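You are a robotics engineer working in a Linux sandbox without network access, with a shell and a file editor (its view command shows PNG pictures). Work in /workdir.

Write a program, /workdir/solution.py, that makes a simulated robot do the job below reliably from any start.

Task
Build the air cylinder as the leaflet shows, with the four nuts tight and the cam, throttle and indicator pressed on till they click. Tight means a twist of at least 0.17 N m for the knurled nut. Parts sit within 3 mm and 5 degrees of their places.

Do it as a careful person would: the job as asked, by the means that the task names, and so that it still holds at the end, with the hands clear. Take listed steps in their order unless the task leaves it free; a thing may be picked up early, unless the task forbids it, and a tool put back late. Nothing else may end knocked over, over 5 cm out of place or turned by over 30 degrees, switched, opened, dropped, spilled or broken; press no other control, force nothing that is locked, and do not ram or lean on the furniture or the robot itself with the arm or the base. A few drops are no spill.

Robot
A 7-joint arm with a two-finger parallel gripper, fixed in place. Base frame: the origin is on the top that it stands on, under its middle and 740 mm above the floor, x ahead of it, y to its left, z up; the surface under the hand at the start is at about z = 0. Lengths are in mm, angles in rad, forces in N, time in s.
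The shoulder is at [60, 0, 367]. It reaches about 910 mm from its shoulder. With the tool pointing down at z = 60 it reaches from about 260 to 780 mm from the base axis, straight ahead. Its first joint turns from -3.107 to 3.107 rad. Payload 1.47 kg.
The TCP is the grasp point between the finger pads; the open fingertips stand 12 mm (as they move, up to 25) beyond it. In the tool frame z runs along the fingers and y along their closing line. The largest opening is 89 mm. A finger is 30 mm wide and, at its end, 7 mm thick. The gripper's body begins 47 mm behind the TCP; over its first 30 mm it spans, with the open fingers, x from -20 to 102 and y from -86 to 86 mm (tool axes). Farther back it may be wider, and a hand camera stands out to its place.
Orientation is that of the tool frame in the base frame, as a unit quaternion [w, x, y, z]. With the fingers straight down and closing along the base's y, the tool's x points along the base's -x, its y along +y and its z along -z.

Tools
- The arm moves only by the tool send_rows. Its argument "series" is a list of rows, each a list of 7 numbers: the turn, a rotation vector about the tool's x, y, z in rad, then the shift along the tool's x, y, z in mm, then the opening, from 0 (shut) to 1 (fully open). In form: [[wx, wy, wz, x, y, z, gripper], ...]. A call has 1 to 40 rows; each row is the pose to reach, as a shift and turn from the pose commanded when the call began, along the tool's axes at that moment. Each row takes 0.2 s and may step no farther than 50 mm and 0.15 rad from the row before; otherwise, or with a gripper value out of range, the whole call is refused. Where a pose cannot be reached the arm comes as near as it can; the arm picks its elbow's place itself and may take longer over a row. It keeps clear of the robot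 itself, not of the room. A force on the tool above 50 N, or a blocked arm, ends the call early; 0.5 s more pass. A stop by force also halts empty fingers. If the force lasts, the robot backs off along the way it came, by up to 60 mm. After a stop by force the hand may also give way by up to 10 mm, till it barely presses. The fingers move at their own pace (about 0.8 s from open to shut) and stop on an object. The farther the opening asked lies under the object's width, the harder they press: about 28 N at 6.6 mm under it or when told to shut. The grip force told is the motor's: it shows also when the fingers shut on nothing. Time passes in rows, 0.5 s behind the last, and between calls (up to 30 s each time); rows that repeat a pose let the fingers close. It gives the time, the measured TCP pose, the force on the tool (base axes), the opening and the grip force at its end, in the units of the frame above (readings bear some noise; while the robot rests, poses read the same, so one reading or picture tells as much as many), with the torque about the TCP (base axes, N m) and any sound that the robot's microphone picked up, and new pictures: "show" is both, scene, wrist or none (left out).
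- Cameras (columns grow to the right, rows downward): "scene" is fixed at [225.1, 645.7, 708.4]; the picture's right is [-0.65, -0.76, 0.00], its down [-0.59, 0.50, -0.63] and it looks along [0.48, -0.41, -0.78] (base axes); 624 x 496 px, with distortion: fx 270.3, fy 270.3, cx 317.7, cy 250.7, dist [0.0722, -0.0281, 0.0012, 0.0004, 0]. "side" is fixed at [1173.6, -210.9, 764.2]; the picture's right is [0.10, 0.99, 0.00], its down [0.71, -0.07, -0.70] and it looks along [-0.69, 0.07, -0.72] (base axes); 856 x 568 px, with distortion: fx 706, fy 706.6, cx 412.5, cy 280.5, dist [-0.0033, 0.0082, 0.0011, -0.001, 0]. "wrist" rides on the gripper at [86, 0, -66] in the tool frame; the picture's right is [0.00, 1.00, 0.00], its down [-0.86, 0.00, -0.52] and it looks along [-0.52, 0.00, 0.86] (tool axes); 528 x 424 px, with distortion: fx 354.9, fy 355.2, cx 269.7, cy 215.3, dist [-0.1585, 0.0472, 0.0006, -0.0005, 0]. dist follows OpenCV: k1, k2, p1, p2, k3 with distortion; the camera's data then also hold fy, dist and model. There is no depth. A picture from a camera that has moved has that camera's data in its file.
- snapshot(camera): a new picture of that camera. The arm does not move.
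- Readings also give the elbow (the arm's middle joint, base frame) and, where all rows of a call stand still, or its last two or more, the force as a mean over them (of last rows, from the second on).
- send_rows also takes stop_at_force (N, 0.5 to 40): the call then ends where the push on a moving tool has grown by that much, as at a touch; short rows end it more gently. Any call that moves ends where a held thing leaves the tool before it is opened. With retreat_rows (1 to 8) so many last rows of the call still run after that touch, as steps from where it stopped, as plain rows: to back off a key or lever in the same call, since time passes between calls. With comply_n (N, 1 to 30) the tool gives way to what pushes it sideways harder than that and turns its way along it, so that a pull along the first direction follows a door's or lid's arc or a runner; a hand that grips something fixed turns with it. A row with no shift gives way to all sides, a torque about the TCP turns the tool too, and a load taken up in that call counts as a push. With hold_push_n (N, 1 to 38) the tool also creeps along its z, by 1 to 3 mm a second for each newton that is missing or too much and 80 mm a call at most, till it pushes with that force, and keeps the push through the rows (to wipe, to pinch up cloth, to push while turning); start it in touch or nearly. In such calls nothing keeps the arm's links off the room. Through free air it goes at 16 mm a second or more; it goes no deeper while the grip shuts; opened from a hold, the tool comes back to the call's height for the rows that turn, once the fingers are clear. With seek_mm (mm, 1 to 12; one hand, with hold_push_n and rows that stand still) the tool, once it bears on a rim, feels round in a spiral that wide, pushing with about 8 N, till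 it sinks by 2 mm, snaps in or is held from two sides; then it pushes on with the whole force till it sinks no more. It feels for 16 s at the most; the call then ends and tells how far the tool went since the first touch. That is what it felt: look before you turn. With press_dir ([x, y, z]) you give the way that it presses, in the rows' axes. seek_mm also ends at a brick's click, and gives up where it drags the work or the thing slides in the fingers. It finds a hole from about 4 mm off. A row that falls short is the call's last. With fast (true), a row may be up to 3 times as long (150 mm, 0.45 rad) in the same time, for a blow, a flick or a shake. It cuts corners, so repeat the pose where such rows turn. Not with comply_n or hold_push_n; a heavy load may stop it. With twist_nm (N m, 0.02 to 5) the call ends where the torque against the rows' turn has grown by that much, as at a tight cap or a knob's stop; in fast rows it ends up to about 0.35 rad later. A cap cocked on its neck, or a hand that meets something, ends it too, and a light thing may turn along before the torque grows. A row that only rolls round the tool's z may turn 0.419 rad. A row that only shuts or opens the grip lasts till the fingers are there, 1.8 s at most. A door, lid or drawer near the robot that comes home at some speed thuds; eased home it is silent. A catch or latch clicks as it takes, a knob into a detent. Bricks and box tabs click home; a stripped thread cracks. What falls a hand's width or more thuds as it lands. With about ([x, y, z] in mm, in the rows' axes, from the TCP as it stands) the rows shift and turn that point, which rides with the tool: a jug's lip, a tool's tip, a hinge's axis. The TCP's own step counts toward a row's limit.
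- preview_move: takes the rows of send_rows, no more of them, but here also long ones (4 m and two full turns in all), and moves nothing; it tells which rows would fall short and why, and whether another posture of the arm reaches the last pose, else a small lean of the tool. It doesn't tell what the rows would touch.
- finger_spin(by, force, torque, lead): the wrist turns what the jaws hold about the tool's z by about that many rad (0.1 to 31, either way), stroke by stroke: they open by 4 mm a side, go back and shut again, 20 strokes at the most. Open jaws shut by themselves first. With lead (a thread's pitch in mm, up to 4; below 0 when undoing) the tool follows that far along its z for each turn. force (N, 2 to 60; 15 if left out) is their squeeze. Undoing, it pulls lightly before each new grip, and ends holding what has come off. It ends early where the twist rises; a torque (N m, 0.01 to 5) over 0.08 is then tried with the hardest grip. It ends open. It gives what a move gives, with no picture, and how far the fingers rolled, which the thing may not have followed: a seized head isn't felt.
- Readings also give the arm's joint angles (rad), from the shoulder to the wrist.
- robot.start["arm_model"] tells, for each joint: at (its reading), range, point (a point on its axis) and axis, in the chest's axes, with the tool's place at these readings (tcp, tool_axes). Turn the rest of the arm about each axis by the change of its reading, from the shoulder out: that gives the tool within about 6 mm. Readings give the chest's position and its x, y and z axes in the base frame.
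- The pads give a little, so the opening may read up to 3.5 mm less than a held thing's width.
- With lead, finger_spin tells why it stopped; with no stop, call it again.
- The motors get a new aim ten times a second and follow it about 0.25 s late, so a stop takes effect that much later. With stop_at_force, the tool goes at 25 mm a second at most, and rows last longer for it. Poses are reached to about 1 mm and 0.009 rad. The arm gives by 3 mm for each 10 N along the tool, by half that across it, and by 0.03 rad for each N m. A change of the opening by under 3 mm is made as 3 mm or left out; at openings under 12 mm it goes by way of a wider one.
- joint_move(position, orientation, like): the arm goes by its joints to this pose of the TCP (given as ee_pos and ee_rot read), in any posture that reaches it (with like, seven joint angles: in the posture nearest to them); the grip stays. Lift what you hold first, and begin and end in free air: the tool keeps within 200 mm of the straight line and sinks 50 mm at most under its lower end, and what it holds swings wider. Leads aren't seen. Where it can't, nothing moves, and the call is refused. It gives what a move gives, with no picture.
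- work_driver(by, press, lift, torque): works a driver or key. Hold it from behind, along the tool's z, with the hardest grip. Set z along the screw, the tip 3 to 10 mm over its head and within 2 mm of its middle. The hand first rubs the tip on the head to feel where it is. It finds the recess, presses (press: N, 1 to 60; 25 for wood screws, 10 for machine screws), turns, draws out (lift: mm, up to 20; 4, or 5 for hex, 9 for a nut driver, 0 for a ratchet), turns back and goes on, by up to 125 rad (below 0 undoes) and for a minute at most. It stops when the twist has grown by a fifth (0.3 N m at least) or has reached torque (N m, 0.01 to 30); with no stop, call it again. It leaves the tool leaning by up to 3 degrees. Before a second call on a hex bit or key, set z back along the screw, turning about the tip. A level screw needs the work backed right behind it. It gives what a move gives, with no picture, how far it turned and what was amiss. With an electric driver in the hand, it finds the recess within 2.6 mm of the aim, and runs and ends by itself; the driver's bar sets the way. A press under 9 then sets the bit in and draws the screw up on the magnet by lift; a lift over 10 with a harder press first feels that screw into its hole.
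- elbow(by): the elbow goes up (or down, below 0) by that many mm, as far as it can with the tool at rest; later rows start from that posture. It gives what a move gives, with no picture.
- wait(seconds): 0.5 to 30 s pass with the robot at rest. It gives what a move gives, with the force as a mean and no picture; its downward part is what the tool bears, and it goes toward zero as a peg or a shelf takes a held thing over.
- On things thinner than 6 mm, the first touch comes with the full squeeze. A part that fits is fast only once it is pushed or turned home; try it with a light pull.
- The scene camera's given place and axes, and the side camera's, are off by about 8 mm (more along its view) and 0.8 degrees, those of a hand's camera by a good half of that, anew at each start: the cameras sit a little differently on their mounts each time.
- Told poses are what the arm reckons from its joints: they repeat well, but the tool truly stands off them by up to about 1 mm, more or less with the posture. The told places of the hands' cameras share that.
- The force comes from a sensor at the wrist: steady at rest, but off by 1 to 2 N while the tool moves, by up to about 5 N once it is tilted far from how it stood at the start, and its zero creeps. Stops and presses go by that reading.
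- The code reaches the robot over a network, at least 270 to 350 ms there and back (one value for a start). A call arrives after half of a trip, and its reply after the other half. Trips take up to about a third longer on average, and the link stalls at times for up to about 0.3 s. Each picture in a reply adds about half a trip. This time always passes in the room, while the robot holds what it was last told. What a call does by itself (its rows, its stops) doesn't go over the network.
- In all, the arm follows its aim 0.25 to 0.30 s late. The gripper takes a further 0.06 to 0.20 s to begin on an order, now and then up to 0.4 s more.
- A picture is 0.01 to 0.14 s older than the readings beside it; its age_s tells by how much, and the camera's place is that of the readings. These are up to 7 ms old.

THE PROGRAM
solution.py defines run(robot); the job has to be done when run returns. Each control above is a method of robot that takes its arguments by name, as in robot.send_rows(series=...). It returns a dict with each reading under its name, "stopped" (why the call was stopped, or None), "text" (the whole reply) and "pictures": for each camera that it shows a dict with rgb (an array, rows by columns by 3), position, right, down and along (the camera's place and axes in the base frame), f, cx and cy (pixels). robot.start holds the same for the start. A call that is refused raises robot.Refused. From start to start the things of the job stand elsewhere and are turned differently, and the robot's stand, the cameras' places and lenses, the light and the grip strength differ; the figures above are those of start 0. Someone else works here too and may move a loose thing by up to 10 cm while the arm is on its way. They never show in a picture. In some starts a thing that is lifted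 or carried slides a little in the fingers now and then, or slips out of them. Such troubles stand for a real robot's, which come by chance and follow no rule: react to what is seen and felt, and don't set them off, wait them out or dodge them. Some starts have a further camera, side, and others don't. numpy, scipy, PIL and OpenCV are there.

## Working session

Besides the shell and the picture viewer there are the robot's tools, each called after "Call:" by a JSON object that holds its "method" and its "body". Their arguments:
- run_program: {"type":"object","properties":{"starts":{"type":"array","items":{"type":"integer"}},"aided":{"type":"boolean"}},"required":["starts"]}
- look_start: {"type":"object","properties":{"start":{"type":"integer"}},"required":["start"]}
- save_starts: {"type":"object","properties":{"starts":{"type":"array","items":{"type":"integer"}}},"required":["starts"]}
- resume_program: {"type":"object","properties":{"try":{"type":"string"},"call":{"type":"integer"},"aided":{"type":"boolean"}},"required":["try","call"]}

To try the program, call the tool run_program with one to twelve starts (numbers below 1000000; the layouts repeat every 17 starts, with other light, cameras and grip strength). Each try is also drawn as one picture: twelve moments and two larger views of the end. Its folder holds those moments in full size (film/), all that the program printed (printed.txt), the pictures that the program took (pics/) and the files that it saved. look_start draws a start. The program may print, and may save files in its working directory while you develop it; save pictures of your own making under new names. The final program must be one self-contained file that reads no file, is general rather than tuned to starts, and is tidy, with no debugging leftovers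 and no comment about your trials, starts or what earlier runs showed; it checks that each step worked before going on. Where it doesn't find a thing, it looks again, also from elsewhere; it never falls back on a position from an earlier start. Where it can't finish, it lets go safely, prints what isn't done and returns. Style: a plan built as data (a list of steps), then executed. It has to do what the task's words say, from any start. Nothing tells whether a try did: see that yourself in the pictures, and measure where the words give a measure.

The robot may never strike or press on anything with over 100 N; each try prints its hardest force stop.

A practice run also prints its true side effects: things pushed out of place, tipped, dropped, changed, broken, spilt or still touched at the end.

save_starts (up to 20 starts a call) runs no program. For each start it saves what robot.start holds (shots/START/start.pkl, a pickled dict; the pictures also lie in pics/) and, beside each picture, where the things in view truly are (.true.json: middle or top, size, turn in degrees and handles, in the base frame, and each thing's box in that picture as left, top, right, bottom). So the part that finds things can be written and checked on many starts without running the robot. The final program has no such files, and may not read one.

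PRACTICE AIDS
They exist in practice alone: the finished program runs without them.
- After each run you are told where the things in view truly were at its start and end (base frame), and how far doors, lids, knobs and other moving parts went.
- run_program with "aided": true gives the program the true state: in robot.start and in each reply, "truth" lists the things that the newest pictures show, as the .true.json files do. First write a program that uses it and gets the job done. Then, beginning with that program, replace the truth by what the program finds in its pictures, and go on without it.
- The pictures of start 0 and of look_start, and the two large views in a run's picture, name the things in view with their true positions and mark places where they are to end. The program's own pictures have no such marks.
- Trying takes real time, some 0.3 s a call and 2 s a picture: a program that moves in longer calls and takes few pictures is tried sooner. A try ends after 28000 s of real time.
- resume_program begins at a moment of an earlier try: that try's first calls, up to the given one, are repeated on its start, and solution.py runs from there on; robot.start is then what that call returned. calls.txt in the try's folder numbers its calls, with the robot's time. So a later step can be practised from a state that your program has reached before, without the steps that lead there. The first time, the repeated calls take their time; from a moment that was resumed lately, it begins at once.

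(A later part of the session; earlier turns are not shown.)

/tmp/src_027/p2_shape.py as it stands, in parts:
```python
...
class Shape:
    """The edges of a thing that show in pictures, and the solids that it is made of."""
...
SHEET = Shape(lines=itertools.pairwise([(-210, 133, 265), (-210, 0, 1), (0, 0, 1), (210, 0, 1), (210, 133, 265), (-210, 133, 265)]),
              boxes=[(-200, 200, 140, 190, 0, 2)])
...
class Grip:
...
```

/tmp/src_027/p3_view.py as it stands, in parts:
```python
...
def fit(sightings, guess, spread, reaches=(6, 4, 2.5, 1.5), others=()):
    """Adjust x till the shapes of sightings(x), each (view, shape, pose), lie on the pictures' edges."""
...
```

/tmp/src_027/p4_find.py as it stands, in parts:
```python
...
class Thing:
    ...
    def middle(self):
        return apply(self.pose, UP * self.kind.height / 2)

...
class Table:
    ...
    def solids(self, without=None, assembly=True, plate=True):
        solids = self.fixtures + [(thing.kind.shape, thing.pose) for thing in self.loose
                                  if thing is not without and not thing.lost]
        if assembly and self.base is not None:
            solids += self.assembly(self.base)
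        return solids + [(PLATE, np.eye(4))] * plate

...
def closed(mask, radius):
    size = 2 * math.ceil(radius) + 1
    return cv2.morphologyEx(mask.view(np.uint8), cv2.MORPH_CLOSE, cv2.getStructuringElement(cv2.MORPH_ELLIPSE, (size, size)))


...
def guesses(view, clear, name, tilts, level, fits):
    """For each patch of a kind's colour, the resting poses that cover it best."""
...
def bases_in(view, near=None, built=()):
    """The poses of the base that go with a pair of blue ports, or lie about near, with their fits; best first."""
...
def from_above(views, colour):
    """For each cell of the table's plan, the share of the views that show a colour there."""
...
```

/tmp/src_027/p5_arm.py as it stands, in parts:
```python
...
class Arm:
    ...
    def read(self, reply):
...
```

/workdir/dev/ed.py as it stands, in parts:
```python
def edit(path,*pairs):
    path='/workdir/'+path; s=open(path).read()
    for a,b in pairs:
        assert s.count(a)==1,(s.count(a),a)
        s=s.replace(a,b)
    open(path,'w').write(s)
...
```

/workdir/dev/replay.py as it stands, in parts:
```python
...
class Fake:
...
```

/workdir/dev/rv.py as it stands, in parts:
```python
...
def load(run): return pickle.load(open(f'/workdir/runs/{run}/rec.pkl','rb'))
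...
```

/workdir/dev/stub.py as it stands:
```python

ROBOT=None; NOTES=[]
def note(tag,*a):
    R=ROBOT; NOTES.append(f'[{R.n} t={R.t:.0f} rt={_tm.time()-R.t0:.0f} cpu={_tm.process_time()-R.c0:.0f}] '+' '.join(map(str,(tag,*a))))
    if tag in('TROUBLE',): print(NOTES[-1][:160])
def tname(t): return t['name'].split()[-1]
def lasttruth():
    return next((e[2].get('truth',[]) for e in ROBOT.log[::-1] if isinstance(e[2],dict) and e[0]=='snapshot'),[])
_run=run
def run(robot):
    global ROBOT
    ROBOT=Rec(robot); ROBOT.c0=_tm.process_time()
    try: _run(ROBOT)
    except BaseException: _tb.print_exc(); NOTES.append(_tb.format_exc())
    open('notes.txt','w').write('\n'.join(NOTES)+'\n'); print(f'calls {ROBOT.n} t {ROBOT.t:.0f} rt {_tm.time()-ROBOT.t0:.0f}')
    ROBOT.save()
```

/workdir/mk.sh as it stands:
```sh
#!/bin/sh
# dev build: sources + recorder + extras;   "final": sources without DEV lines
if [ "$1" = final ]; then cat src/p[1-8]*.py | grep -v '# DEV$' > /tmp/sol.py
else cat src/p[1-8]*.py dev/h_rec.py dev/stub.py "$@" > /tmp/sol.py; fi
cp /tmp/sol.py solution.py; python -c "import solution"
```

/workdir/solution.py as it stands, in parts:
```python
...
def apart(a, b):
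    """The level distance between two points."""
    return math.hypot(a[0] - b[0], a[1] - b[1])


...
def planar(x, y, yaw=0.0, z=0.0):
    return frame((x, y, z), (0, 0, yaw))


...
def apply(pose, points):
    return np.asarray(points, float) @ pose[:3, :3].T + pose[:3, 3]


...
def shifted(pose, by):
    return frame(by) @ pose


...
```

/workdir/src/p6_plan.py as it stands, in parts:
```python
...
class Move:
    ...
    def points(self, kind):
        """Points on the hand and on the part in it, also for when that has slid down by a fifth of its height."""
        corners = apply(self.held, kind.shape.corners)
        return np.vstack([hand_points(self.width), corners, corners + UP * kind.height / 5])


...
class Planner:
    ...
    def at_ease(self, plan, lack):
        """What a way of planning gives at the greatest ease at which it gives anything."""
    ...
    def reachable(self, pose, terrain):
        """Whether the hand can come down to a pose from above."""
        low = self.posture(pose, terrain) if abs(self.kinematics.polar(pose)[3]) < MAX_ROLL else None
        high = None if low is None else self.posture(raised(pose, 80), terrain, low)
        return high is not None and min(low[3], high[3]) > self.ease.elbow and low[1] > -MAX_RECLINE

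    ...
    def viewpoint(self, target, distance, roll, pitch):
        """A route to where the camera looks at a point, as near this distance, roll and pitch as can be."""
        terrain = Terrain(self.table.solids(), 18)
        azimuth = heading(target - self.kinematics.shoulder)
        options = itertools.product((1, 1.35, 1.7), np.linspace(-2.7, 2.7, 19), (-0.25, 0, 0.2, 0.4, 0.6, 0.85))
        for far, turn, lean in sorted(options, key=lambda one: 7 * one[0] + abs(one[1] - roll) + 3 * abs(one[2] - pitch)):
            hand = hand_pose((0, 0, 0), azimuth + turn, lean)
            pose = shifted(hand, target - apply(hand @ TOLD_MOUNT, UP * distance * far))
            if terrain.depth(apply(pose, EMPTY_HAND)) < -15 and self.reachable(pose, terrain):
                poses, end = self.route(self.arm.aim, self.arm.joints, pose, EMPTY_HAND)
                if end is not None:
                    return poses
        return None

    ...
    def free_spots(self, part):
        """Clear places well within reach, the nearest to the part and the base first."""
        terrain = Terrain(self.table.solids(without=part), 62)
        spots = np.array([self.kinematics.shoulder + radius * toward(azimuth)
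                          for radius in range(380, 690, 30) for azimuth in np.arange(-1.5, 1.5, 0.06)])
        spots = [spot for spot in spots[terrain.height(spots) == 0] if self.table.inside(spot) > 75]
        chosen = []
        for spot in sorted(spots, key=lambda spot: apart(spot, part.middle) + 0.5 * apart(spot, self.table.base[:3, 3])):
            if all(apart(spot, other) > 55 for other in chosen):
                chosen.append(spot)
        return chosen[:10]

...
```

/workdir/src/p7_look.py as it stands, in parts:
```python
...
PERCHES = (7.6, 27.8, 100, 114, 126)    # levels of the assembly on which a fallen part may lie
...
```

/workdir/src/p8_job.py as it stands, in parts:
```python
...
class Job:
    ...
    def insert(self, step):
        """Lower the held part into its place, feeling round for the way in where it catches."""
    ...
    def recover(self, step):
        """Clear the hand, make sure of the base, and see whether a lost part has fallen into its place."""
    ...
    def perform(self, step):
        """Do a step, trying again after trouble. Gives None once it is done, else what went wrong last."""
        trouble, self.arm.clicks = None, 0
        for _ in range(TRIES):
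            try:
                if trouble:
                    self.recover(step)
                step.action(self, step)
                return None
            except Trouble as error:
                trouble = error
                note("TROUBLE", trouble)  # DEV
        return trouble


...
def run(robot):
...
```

View /workdir/v/m.png

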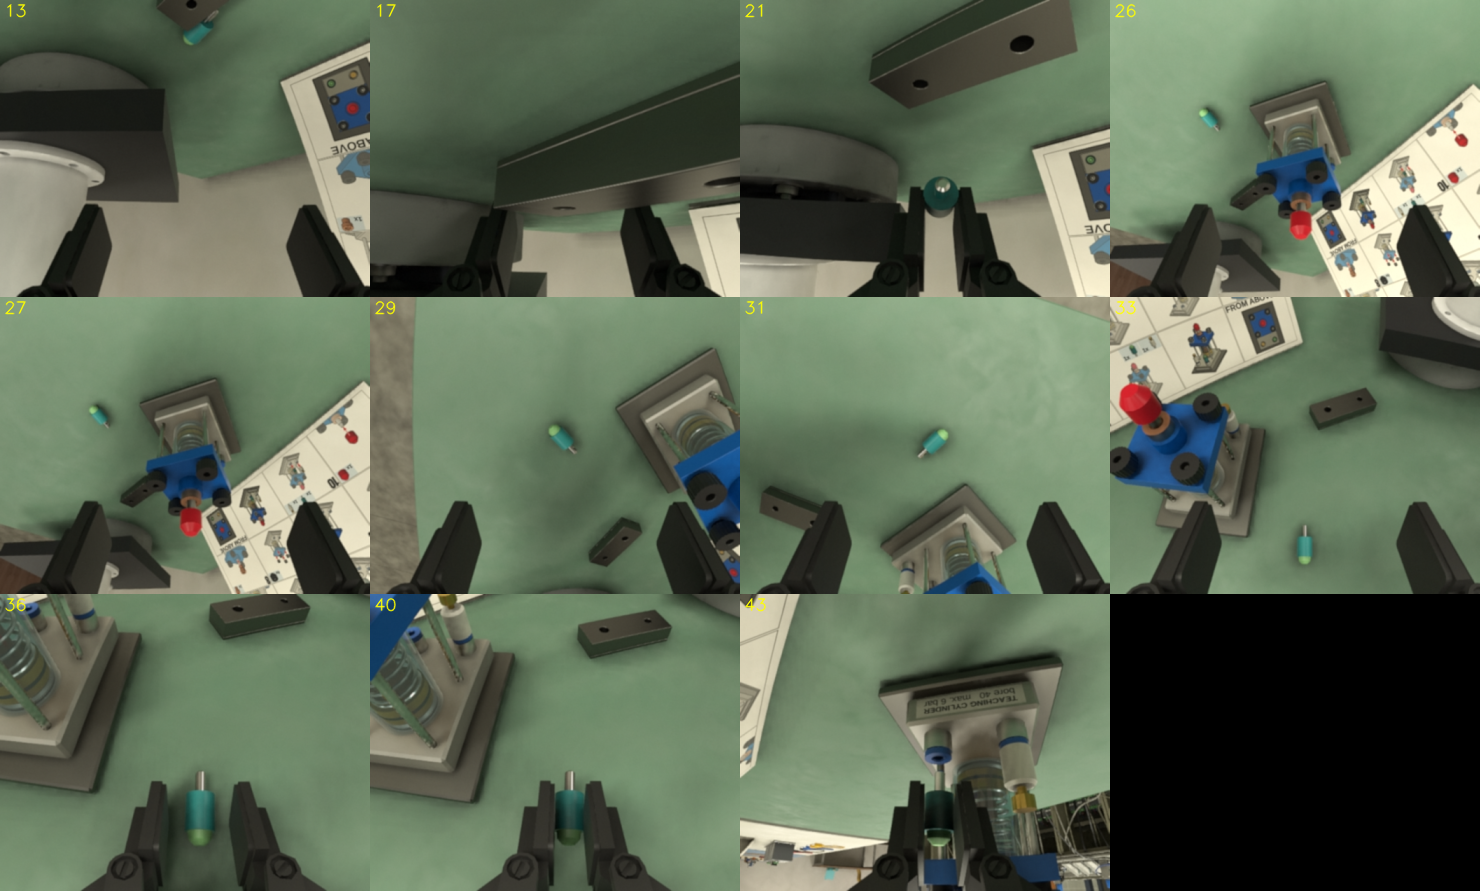

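```bash
cd /workdir; ./mk.sh final; awk 'length>125{print FILENAME": "FNR": "length}' solution.py; python -m pyflakes solution.py 2>&1 | head; grep -n "note(\|DEV\|print(" solution.py; diff /tmp/final_028.py solution.py
```

```text
solution.py: 212: 132
solution.py: 249: 129
solution.py: 739: 130
solution.py: 1088: 126
solution.py: 1100: 126
solution.py: 1312: 133
solution.py: 1494: 136
python3.13: No module named pyflakes
1898:        print(f"Gave up on '{step}': {trouble}.")
1904:    print("Not done: " + "; ".join(map(str, undone)) if undone else "The air cylinder is built.")
941,942c941,943
<         """Points on the hand and on the part in it."""
<         return np.vstack([hand_points(self.width), apply(self.held, kind.shape.corners)])
---
>         """Points on the hand and on the part in it, also for when that has slid down by a fifth of its height."""
>         corners = apply(self.held, kind.shape.corners)
>         return np.vstack([hand_points(self.width), corners, corners + UP * kind.height / 5])
1416a1418,1422
>     def is_hidden(self, view, part):
>         """Whether another thing stands between the camera and a part."""
>         return any(shape.hides(apply(inverse(pose), view.pose[:3, 3]), apply(inverse(pose), [part.middle]), 1)[0]
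>                    for shape, pose in self.table.solids(without=part))
> 
1419a1426,1427
>         if close and self.is_hidden(view, part):  # then the fingers have to tell
>             return True
1470c1478,1479
<         moved = max((fitted(drop, (0.15, 0.5, 4, 0.05)) for drop in (0, 4, 8)), key=lambda one: one.match - 0.015 * abs(one.x[2]))
---
>         moved = max((fitted(drop, (0.15, 0.5, 4, 0.05)) for drop in range(0, max(kind.height // 4, 8) + 1, 4)),
>                     key=lambda one: one.match - 0.015 * min(abs(one.x[2]), 12))
1498a1508
> MAX_SLIDE = 14          # of a part in the fingers; after more it is put back and taken anew
1516a1527
>         self.gap = 0                    # of the fingers when they took it
1521,1524c1532,1535
<         """After a move: the held part is still there, and the arm got where it should."""
<         if self.part and ("left the tool" in self.arm.stopped or self.arm.gap < self.move.width - 5):
<             part, self.part = self.part, None
<             part.pose, part.lost = self.arm.pose @ self.move.held, True
---
>         """After a move: the part is still held as it was taken, and the arm got where it should."""
>         arm, part = self.arm, self.part
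>         if part and ("left the tool" in arm.stopped or arm.gap < 2):
>             part.pose, part.lost, self.part = arm.pose @ self.move.held, True, None
1526,1527c1537,1548
<         if not arrived or "blocked" in self.arm.stopped:
<             raise Trouble(f"the arm did not get there: {self.arm.stopped or 'it fell short'}")
---
>         if part and arm.gap < self.gap - 2:
>             self.gap = arm.gap
>             raise Trouble(f"the {part.name} hangs by a thinner end")
>         if not arrived or "blocked" in arm.stopped:
>             raise Trouble(f"the arm did not get there: {arm.stopped or 'it fell short'}")
> 
>     def check_hold(self, view):
>         """Follow the held part where it has slid a little in the fingers."""
>         before = self.move.held
>         self.move = replace(self.move, held=self.lookout.track_held(view, self.part.kind, self.move))
>         if np.linalg.norm((self.move.held - before)[:3, 3]) > MAX_SLIDE:
>             raise Trouble(f"the {self.part.name} has slid in the fingers")
1597c1618
<             self.part, self.move = part, replace(move, held=held)
---
>             self.part, self.move, self.gap = part, replace(move, held=held), arm.gap
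1600c1621
<                 self.move = replace(self.move, held=self.lookout.track_held(arm.look(), part.kind, self.move))
---
>                 self.check_hold(arm.look())
1619c1640
<         arm, table, lookout, kind = self.arm, self.table, self.lookout, self.part.kind
---
>         arm, table = self.arm, self.table
1635,1636c1656,1657
<             self.move = replace(self.move, held=lookout.track_held(view, kind, self.move))
<             if not lookout.track_base(view, [(kind.shape, view.tool @ self.move.held)]):
---
>             self.check_hold(view)
>             if not self.lookout.track_base(view, [(self.part.kind.shape, view.tool @ self.move.held)]):
1637a1659,1660
>             if level() > step.entry + 15:
>                 raise Trouble(f"the {step.name} meets something on its way in")
```

```bash
cd /workdir; for f in src/p*.py; do grep -v '# DEV$' $f | awk -v f=$f 'length>120{print f": "$0}'; done
```

```text
src/p2_shape.py: SHEET = Shape(lines=itertools.pairwise([(-210, 133, 265), (-210, 0, 1), (0, 0, 1), (210, 0, 1), (210, 133, 265), (-210, 133, 265)]),
src/p2_shape.py:     "cam": Kind(turned([(0, 14, 11), (14, 23, 6)]), 23, ("red",) * 2, (0, 180, 90), (Grip(9, 22), Grip(15, 22), Grip(3, 22)), 3),
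src/p3_view.py:         return cv2.resize(hidden.reshape(grid.shape[:2]).view(np.uint8), self.size, interpolation=cv2.INTER_NEAREST) == 0
src/p4_find.py:     return cv2.morphologyEx(mask.view(np.uint8), cv2.MORPH_CLOSE, cv2.getStructuringElement(cv2.MORPH_ELLIPSE, (size, size)))
src/p4_find.py:         return cv2.warpAffine(mask.view(np.uint8), np.c_[np.eye(2), -low], solids.shape[::-1], flags=cv2.INTER_NEAREST) > 0
src/p4_find.py:         for view, pose in ((view, pose) for view in views for pose in guesses(view, clears[view], name, tilts, level, fits)):
src/p4_find.py:     green = cv2.morphologyEx((from_above(views, "table") > 0.6).view(np.uint8), cv2.MORPH_OPEN, np.ones((7, 7), np.uint8))
src/p4_find.py:     found = max((fit(lambda x: [(view, SHEET, rough @ planar(*x)) for view in views], (along, 0, 0), (15, 8, 0.04), (10, 6, 3, 2))
src/p5_arm.py:         elbow = [points[3] - side * axes[3] for side in (0, 40, 80)] + [link[-1] - 60 * axes[3], link[-2] - 35 * axes[3]]
src/p6_plan.py:         for far, turn, lean in sorted(options, key=lambda one: 7 * one[0] + abs(one[1] - roll) + 3 * abs(one[2] - pitch)):
src/p6_plan.py:         return self.at_ease(lambda: next((pose for pose in poses if self.reachable(pose, terrain)), None), "no room to press")
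src/p6_plan.py:         """The grasp with this attitude, as deep as the terrain allows or at a point of the pads; None if there is no room."""
src/p6_plan.py:         for spot in sorted(spots, key=lambda spot: apart(spot, part.middle) + 0.5 * apart(spot, self.table.base[:3, 3])):
src/p7_look.py:         match, base = max((found for view in views for found in bases_in(view)), key=lambda one: one[0], default=(0, None))
src/p7_look.py:         sightings = [(view, inverse(view.pose) @ pose) for view in close for match, pose in bases_in(view, base)[:1] if match > 0.45]
src/p7_look.py:             return np.r_[np.ravel([apply(view.tool @ mount @ seen, marks) - there for view, seen in sightings]), x / spread]
src/p7_look.py:         perches = [level for level in PERCHES if level < part.middle[2] and apart(part.middle, self.table.base[:3, 3]) < 200]
src/p7_look.py:                 found = fit(lambda x: [(view, shape, shifted(base @ step.seat, x))], (0, 0, lift), (0.7, 0.7, 1.5), (3, 2, 1.5), hiding)
```

```bash
cd /workdir; PYTHONPATH=dev python - <<'E'
from ed import *
edit('src/p2_shape.py',
('''SHEET = Shape(lines=itertools.pairwise([(-210, 133, 265), (-210, 0, 1), (0, 0, 1), (210, 0, 1), (210, 133, 265), (-210, 133, 265)]),
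''','''SHEET = Shape(lines=itertools.pairwise([(-210, 133, 265), (-210, 0, 1), (0, 0, 1), (210, 0, 1),
                                        (210, 133, 265), (-210, 133, 265)]),
'''),
('''("red",) * 2, (0, 180, 90), (Grip(9, 22),''','''("red",) * 2, (0, 180, 90),
                (Grip(9, 22),'''))
edit('src/p3_view.py',
('''        return cv2.resize(hidden.reshape(grid.shape[:2]).view(np.uint8), self.size, interpolation=cv2.INTER_NEAREST) == 0
''','''        coarse = hidden.reshape(grid.shape[:2]).view(np.uint8)
        return cv2.resize(coarse, self.size, interpolation=cv2.INTER_NEAREST) == 0
'''))
edit('src/p4_find.py',
('''    size = 2 * math.ceil(radius) + 1
    return cv2.morphologyEx(mask.view(np.uint8), cv2.MORPH_CLOSE, cv2.getStructuringElement(cv2.MORPH_ELLIPSE, (size, size)))
''','''    disc = cv2.getStructuringElement(cv2.MORPH_ELLIPSE, (2 * math.ceil(radius) + 1,) * 2)
    return cv2.morphologyEx(mask.view(np.uint8), cv2.MORPH_CLOSE, disc)
'''),
('''        return cv2.warpAffine(mask.view(np.uint8), np.c_[np.eye(2), -low], solids.shape[::-1], flags=cv2.INTER_NEAREST) > 0
''','''        shift = np.c_[np.eye(2), -low]
        return cv2.warpAffine(mask.view(np.uint8), shift, solids.shape[::-1], flags=cv2.INTER_NEAREST) > 0
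'''),
('''        for view, pose in ((view, pose) for view in views for pose in guesses(view, clears[view], name, tilts, level, fits)):
''','''        guessed = [(view, pose) for view in views for pose in guesses(view, clears[view], name, tilts, level, fits)]
        for view, pose in guessed:
'''),
('''    green = cv2.morphologyEx((from_above(views, "table") > 0.6).view(np.uint8), cv2.MORPH_OPEN, np.ones((7, 7), np.uint8))
''','''    green = (from_above(views, "table") > 0.6).view(np.uint8)
    green = cv2.morphologyEx(green, cv2.MORPH_OPEN, np.ones((7, 7), np.uint8))
'''),
('''    found = max((fit(lambda x: [(view, SHEET, rough @ planar(*x)) for view in views], (along, 0, 0), (15, 8, 0.04), (10, 6, 3, 2))
                 for along in (-20, 0, 20)), key=lambda one: one.match)
''','''    fits = [fit(lambda x: [(view, SHEET, rough @ planar(*x)) for view in views],
                (along, 0, 0), (15, 8, 0.04), (10, 6, 3, 2)) for along in (-20, 0, 20)]
    found = max(fits, key=lambda one: one.match)
'''))
edit('src/p5_arm.py',
('''        elbow = [points[3] - side * axes[3] for side in (0, 40, 80)] + [link[-1] - 60 * axes[3], link[-2] - 35 * axes[3]]
''','''        elbow = [points[3] - side * axes[3] for side in (0, 40, 80)]
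        elbow += [link[-1] - 60 * axes[3], link[-2] - 35 * axes[3]]
'''))
edit('src/p6_plan.py',
('''        options = itertools.product((1, 1.35, 1.7), np.linspace(-2.7, 2.7, 19), (-0.25, 0, 0.2, 0.4, 0.6, 0.85))
        for far, turn, lean in sorted(options, key=lambda one: 7 * one[0] + abs(one[1] - roll) + 3 * abs(one[2] - pitch)):
''','''        options = list(itertools.product((1, 1.35, 1.7), np.linspace(-2.7, 2.7, 19), (-0.25, 0, 0.2, 0.4, 0.6, 0.85)))
        options.sort(key=lambda one: 7 * one[0] + abs(one[1] - roll) + 3 * abs(one[2] - pitch))
        for far, turn, lean in options:
'''),
('''        return self.at_ease(lambda: next((pose for pose in poses if self.reachable(pose, terrain)), None), "no room to press")
''','''        return self.at_ease(lambda: next((pose for pose in poses if self.reachable(pose, terrain)), None),
                            "no room to press")
'''),
('''"""The grasp with this attitude, as deep as the terrain allows or at a point of the pads; None if there is no room."""''',
 '''"""The grasp with this attitude, as deep as the terrain allows or at a point of the pads; None without room."""'''),
('''        chosen = []
        for spot in sorted(spots, key=lambda spot: apart(spot, part.middle) + 0.5 * apart(spot, self.table.base[:3, 3])):
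''','''        spots.sort(key=lambda spot: apart(spot, part.middle) + 0.5 * apart(spot, self.table.base[:3, 3]))
        chosen = []
        for spot in spots:
'''))
edit('src/p7_look.py',
('''        match, base = max((found for view in views for found in bases_in(view)), key=lambda one: one[0], default=(0, None))
''','''        bases = [found for view in views for found in bases_in(view)]
        match, base = max(bases, key=lambda one: one[0], default=(0, None))
'''),
('''for view in close for match, pose in bases_in(view, base)[:1] if match > 0.45]''','''for view in close
                     for match, pose in bases_in(view, base)[:1] if match > 0.45]'''),
('''            return np.r_[np.ravel([apply(view.tool @ mount @ seen, marks) - there for view, seen in sightings]), x / spread]
''','''            offsets = [apply(view.tool @ mount @ seen, marks) - there for view, seen in sightings]
            return np.r_[np.ravel(offsets), x / spread]
'''),
('''        perches = [level for level in PERCHES if level < part.middle[2] and apart(part.middle, self.table.base[:3, 3]) < 200]
''','''        by_base = apart(part.middle, self.table.base[:3, 3]) < 200
        perches = [level for level in PERCHES if by_base and level < part.middle[2]]
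'''),
('''shifted(base @ step.seat, x))], (0, 0, lift), (0.7, 0.7, 1.5), (3, 2, 1.5), hiding)''','''shifted(base @ step.seat, x))],
                            (0, 0, lift), (0.7, 0.7, 1.5), (3, 2, 1.5), hiding)'''))
edit('src/p8_job.py',
('''                if trouble:
                    self.recover(step)
''','''                if trouble:
                    print(f"Trying '{step}' again: {trouble}.")
                    self.recover(step)
'''))
E
./mk.sh final; awk 'length>120{print FNR": "length}' solution.py; python - <<'E'
import ast,re
s=open('/workdir/solution.py').read(); t=ast.parse(s)
names=set()
for n in ast.walk(t):
    if isinstance(n,(ast.FunctionDef,ast.ClassDef)): names.add(n.name)
    if isinstance(n,ast.alias): names.add(n.asname or n.name)
for n in t.body:
    if isinstance(n,ast.Assign):
        for x in ast.walk(n.targets[0]):
            if isinstance(x,ast.Name): names.add(x.id)
print('used once:',[n for n in names if len(re.findall(r'\b'+n+r'\b',s))<2])
for f in ast.walk(t):
    if isinstance(f,ast.FunctionDef):
        st={x.id for x in ast.walk(f) if isinstance(x,ast.Name) and isinstance(x.ctx,ast.Store)}; ld={x.id for x in ast.walk(f) if isinstance(x,ast.Name) and isinstance(x.ctx,ast.Load)}
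        if st-ld-{'_'}: print(f.name,st-ld)
E
# replay a recorded try through the final file: same calls as the recorded program up to the first difference
cat > dev/t66.py <<'E'
import sys,types; sys.path.insert(0,'dev')
from replay import *
m=types.ModuleType('sol'); sys.modules['sol']=m; exec(compile(open('solution.py').read(),'sol','exec'),m.__dict__)
class F(Fake):
    worst=0
    def __getattr__(s,name):
        c=Fake.__getattr__(s,name)
        def call(**kw):
            o=c(**kw); old=s.L[s.n][1]
            if 'series' in kw: F.worst=max(F.worst,np.abs(np.array(kw['series'])-np.array(old['series'])).max())
            return o
        return call
r=F(load('030_start285'),39)
try: m.run(r)
except End: pass
print(r.n,F.worst)
E
python dev/t66.py
```

```text
used once: ['__str__']
39 0
```

```bash
cd /workdir; ls; wc -l solution.py; python -c "import ast;ast.parse(open('solution.py').read())"; md5sum solution.py
```

```text
cache
dev
mk.sh
pics
runs
shots
solution.py
src
src_018
start0
tab.py
v
1921 solution.py
4f0e8824088bcd30eca518b7fd5321a2  solution.py
```

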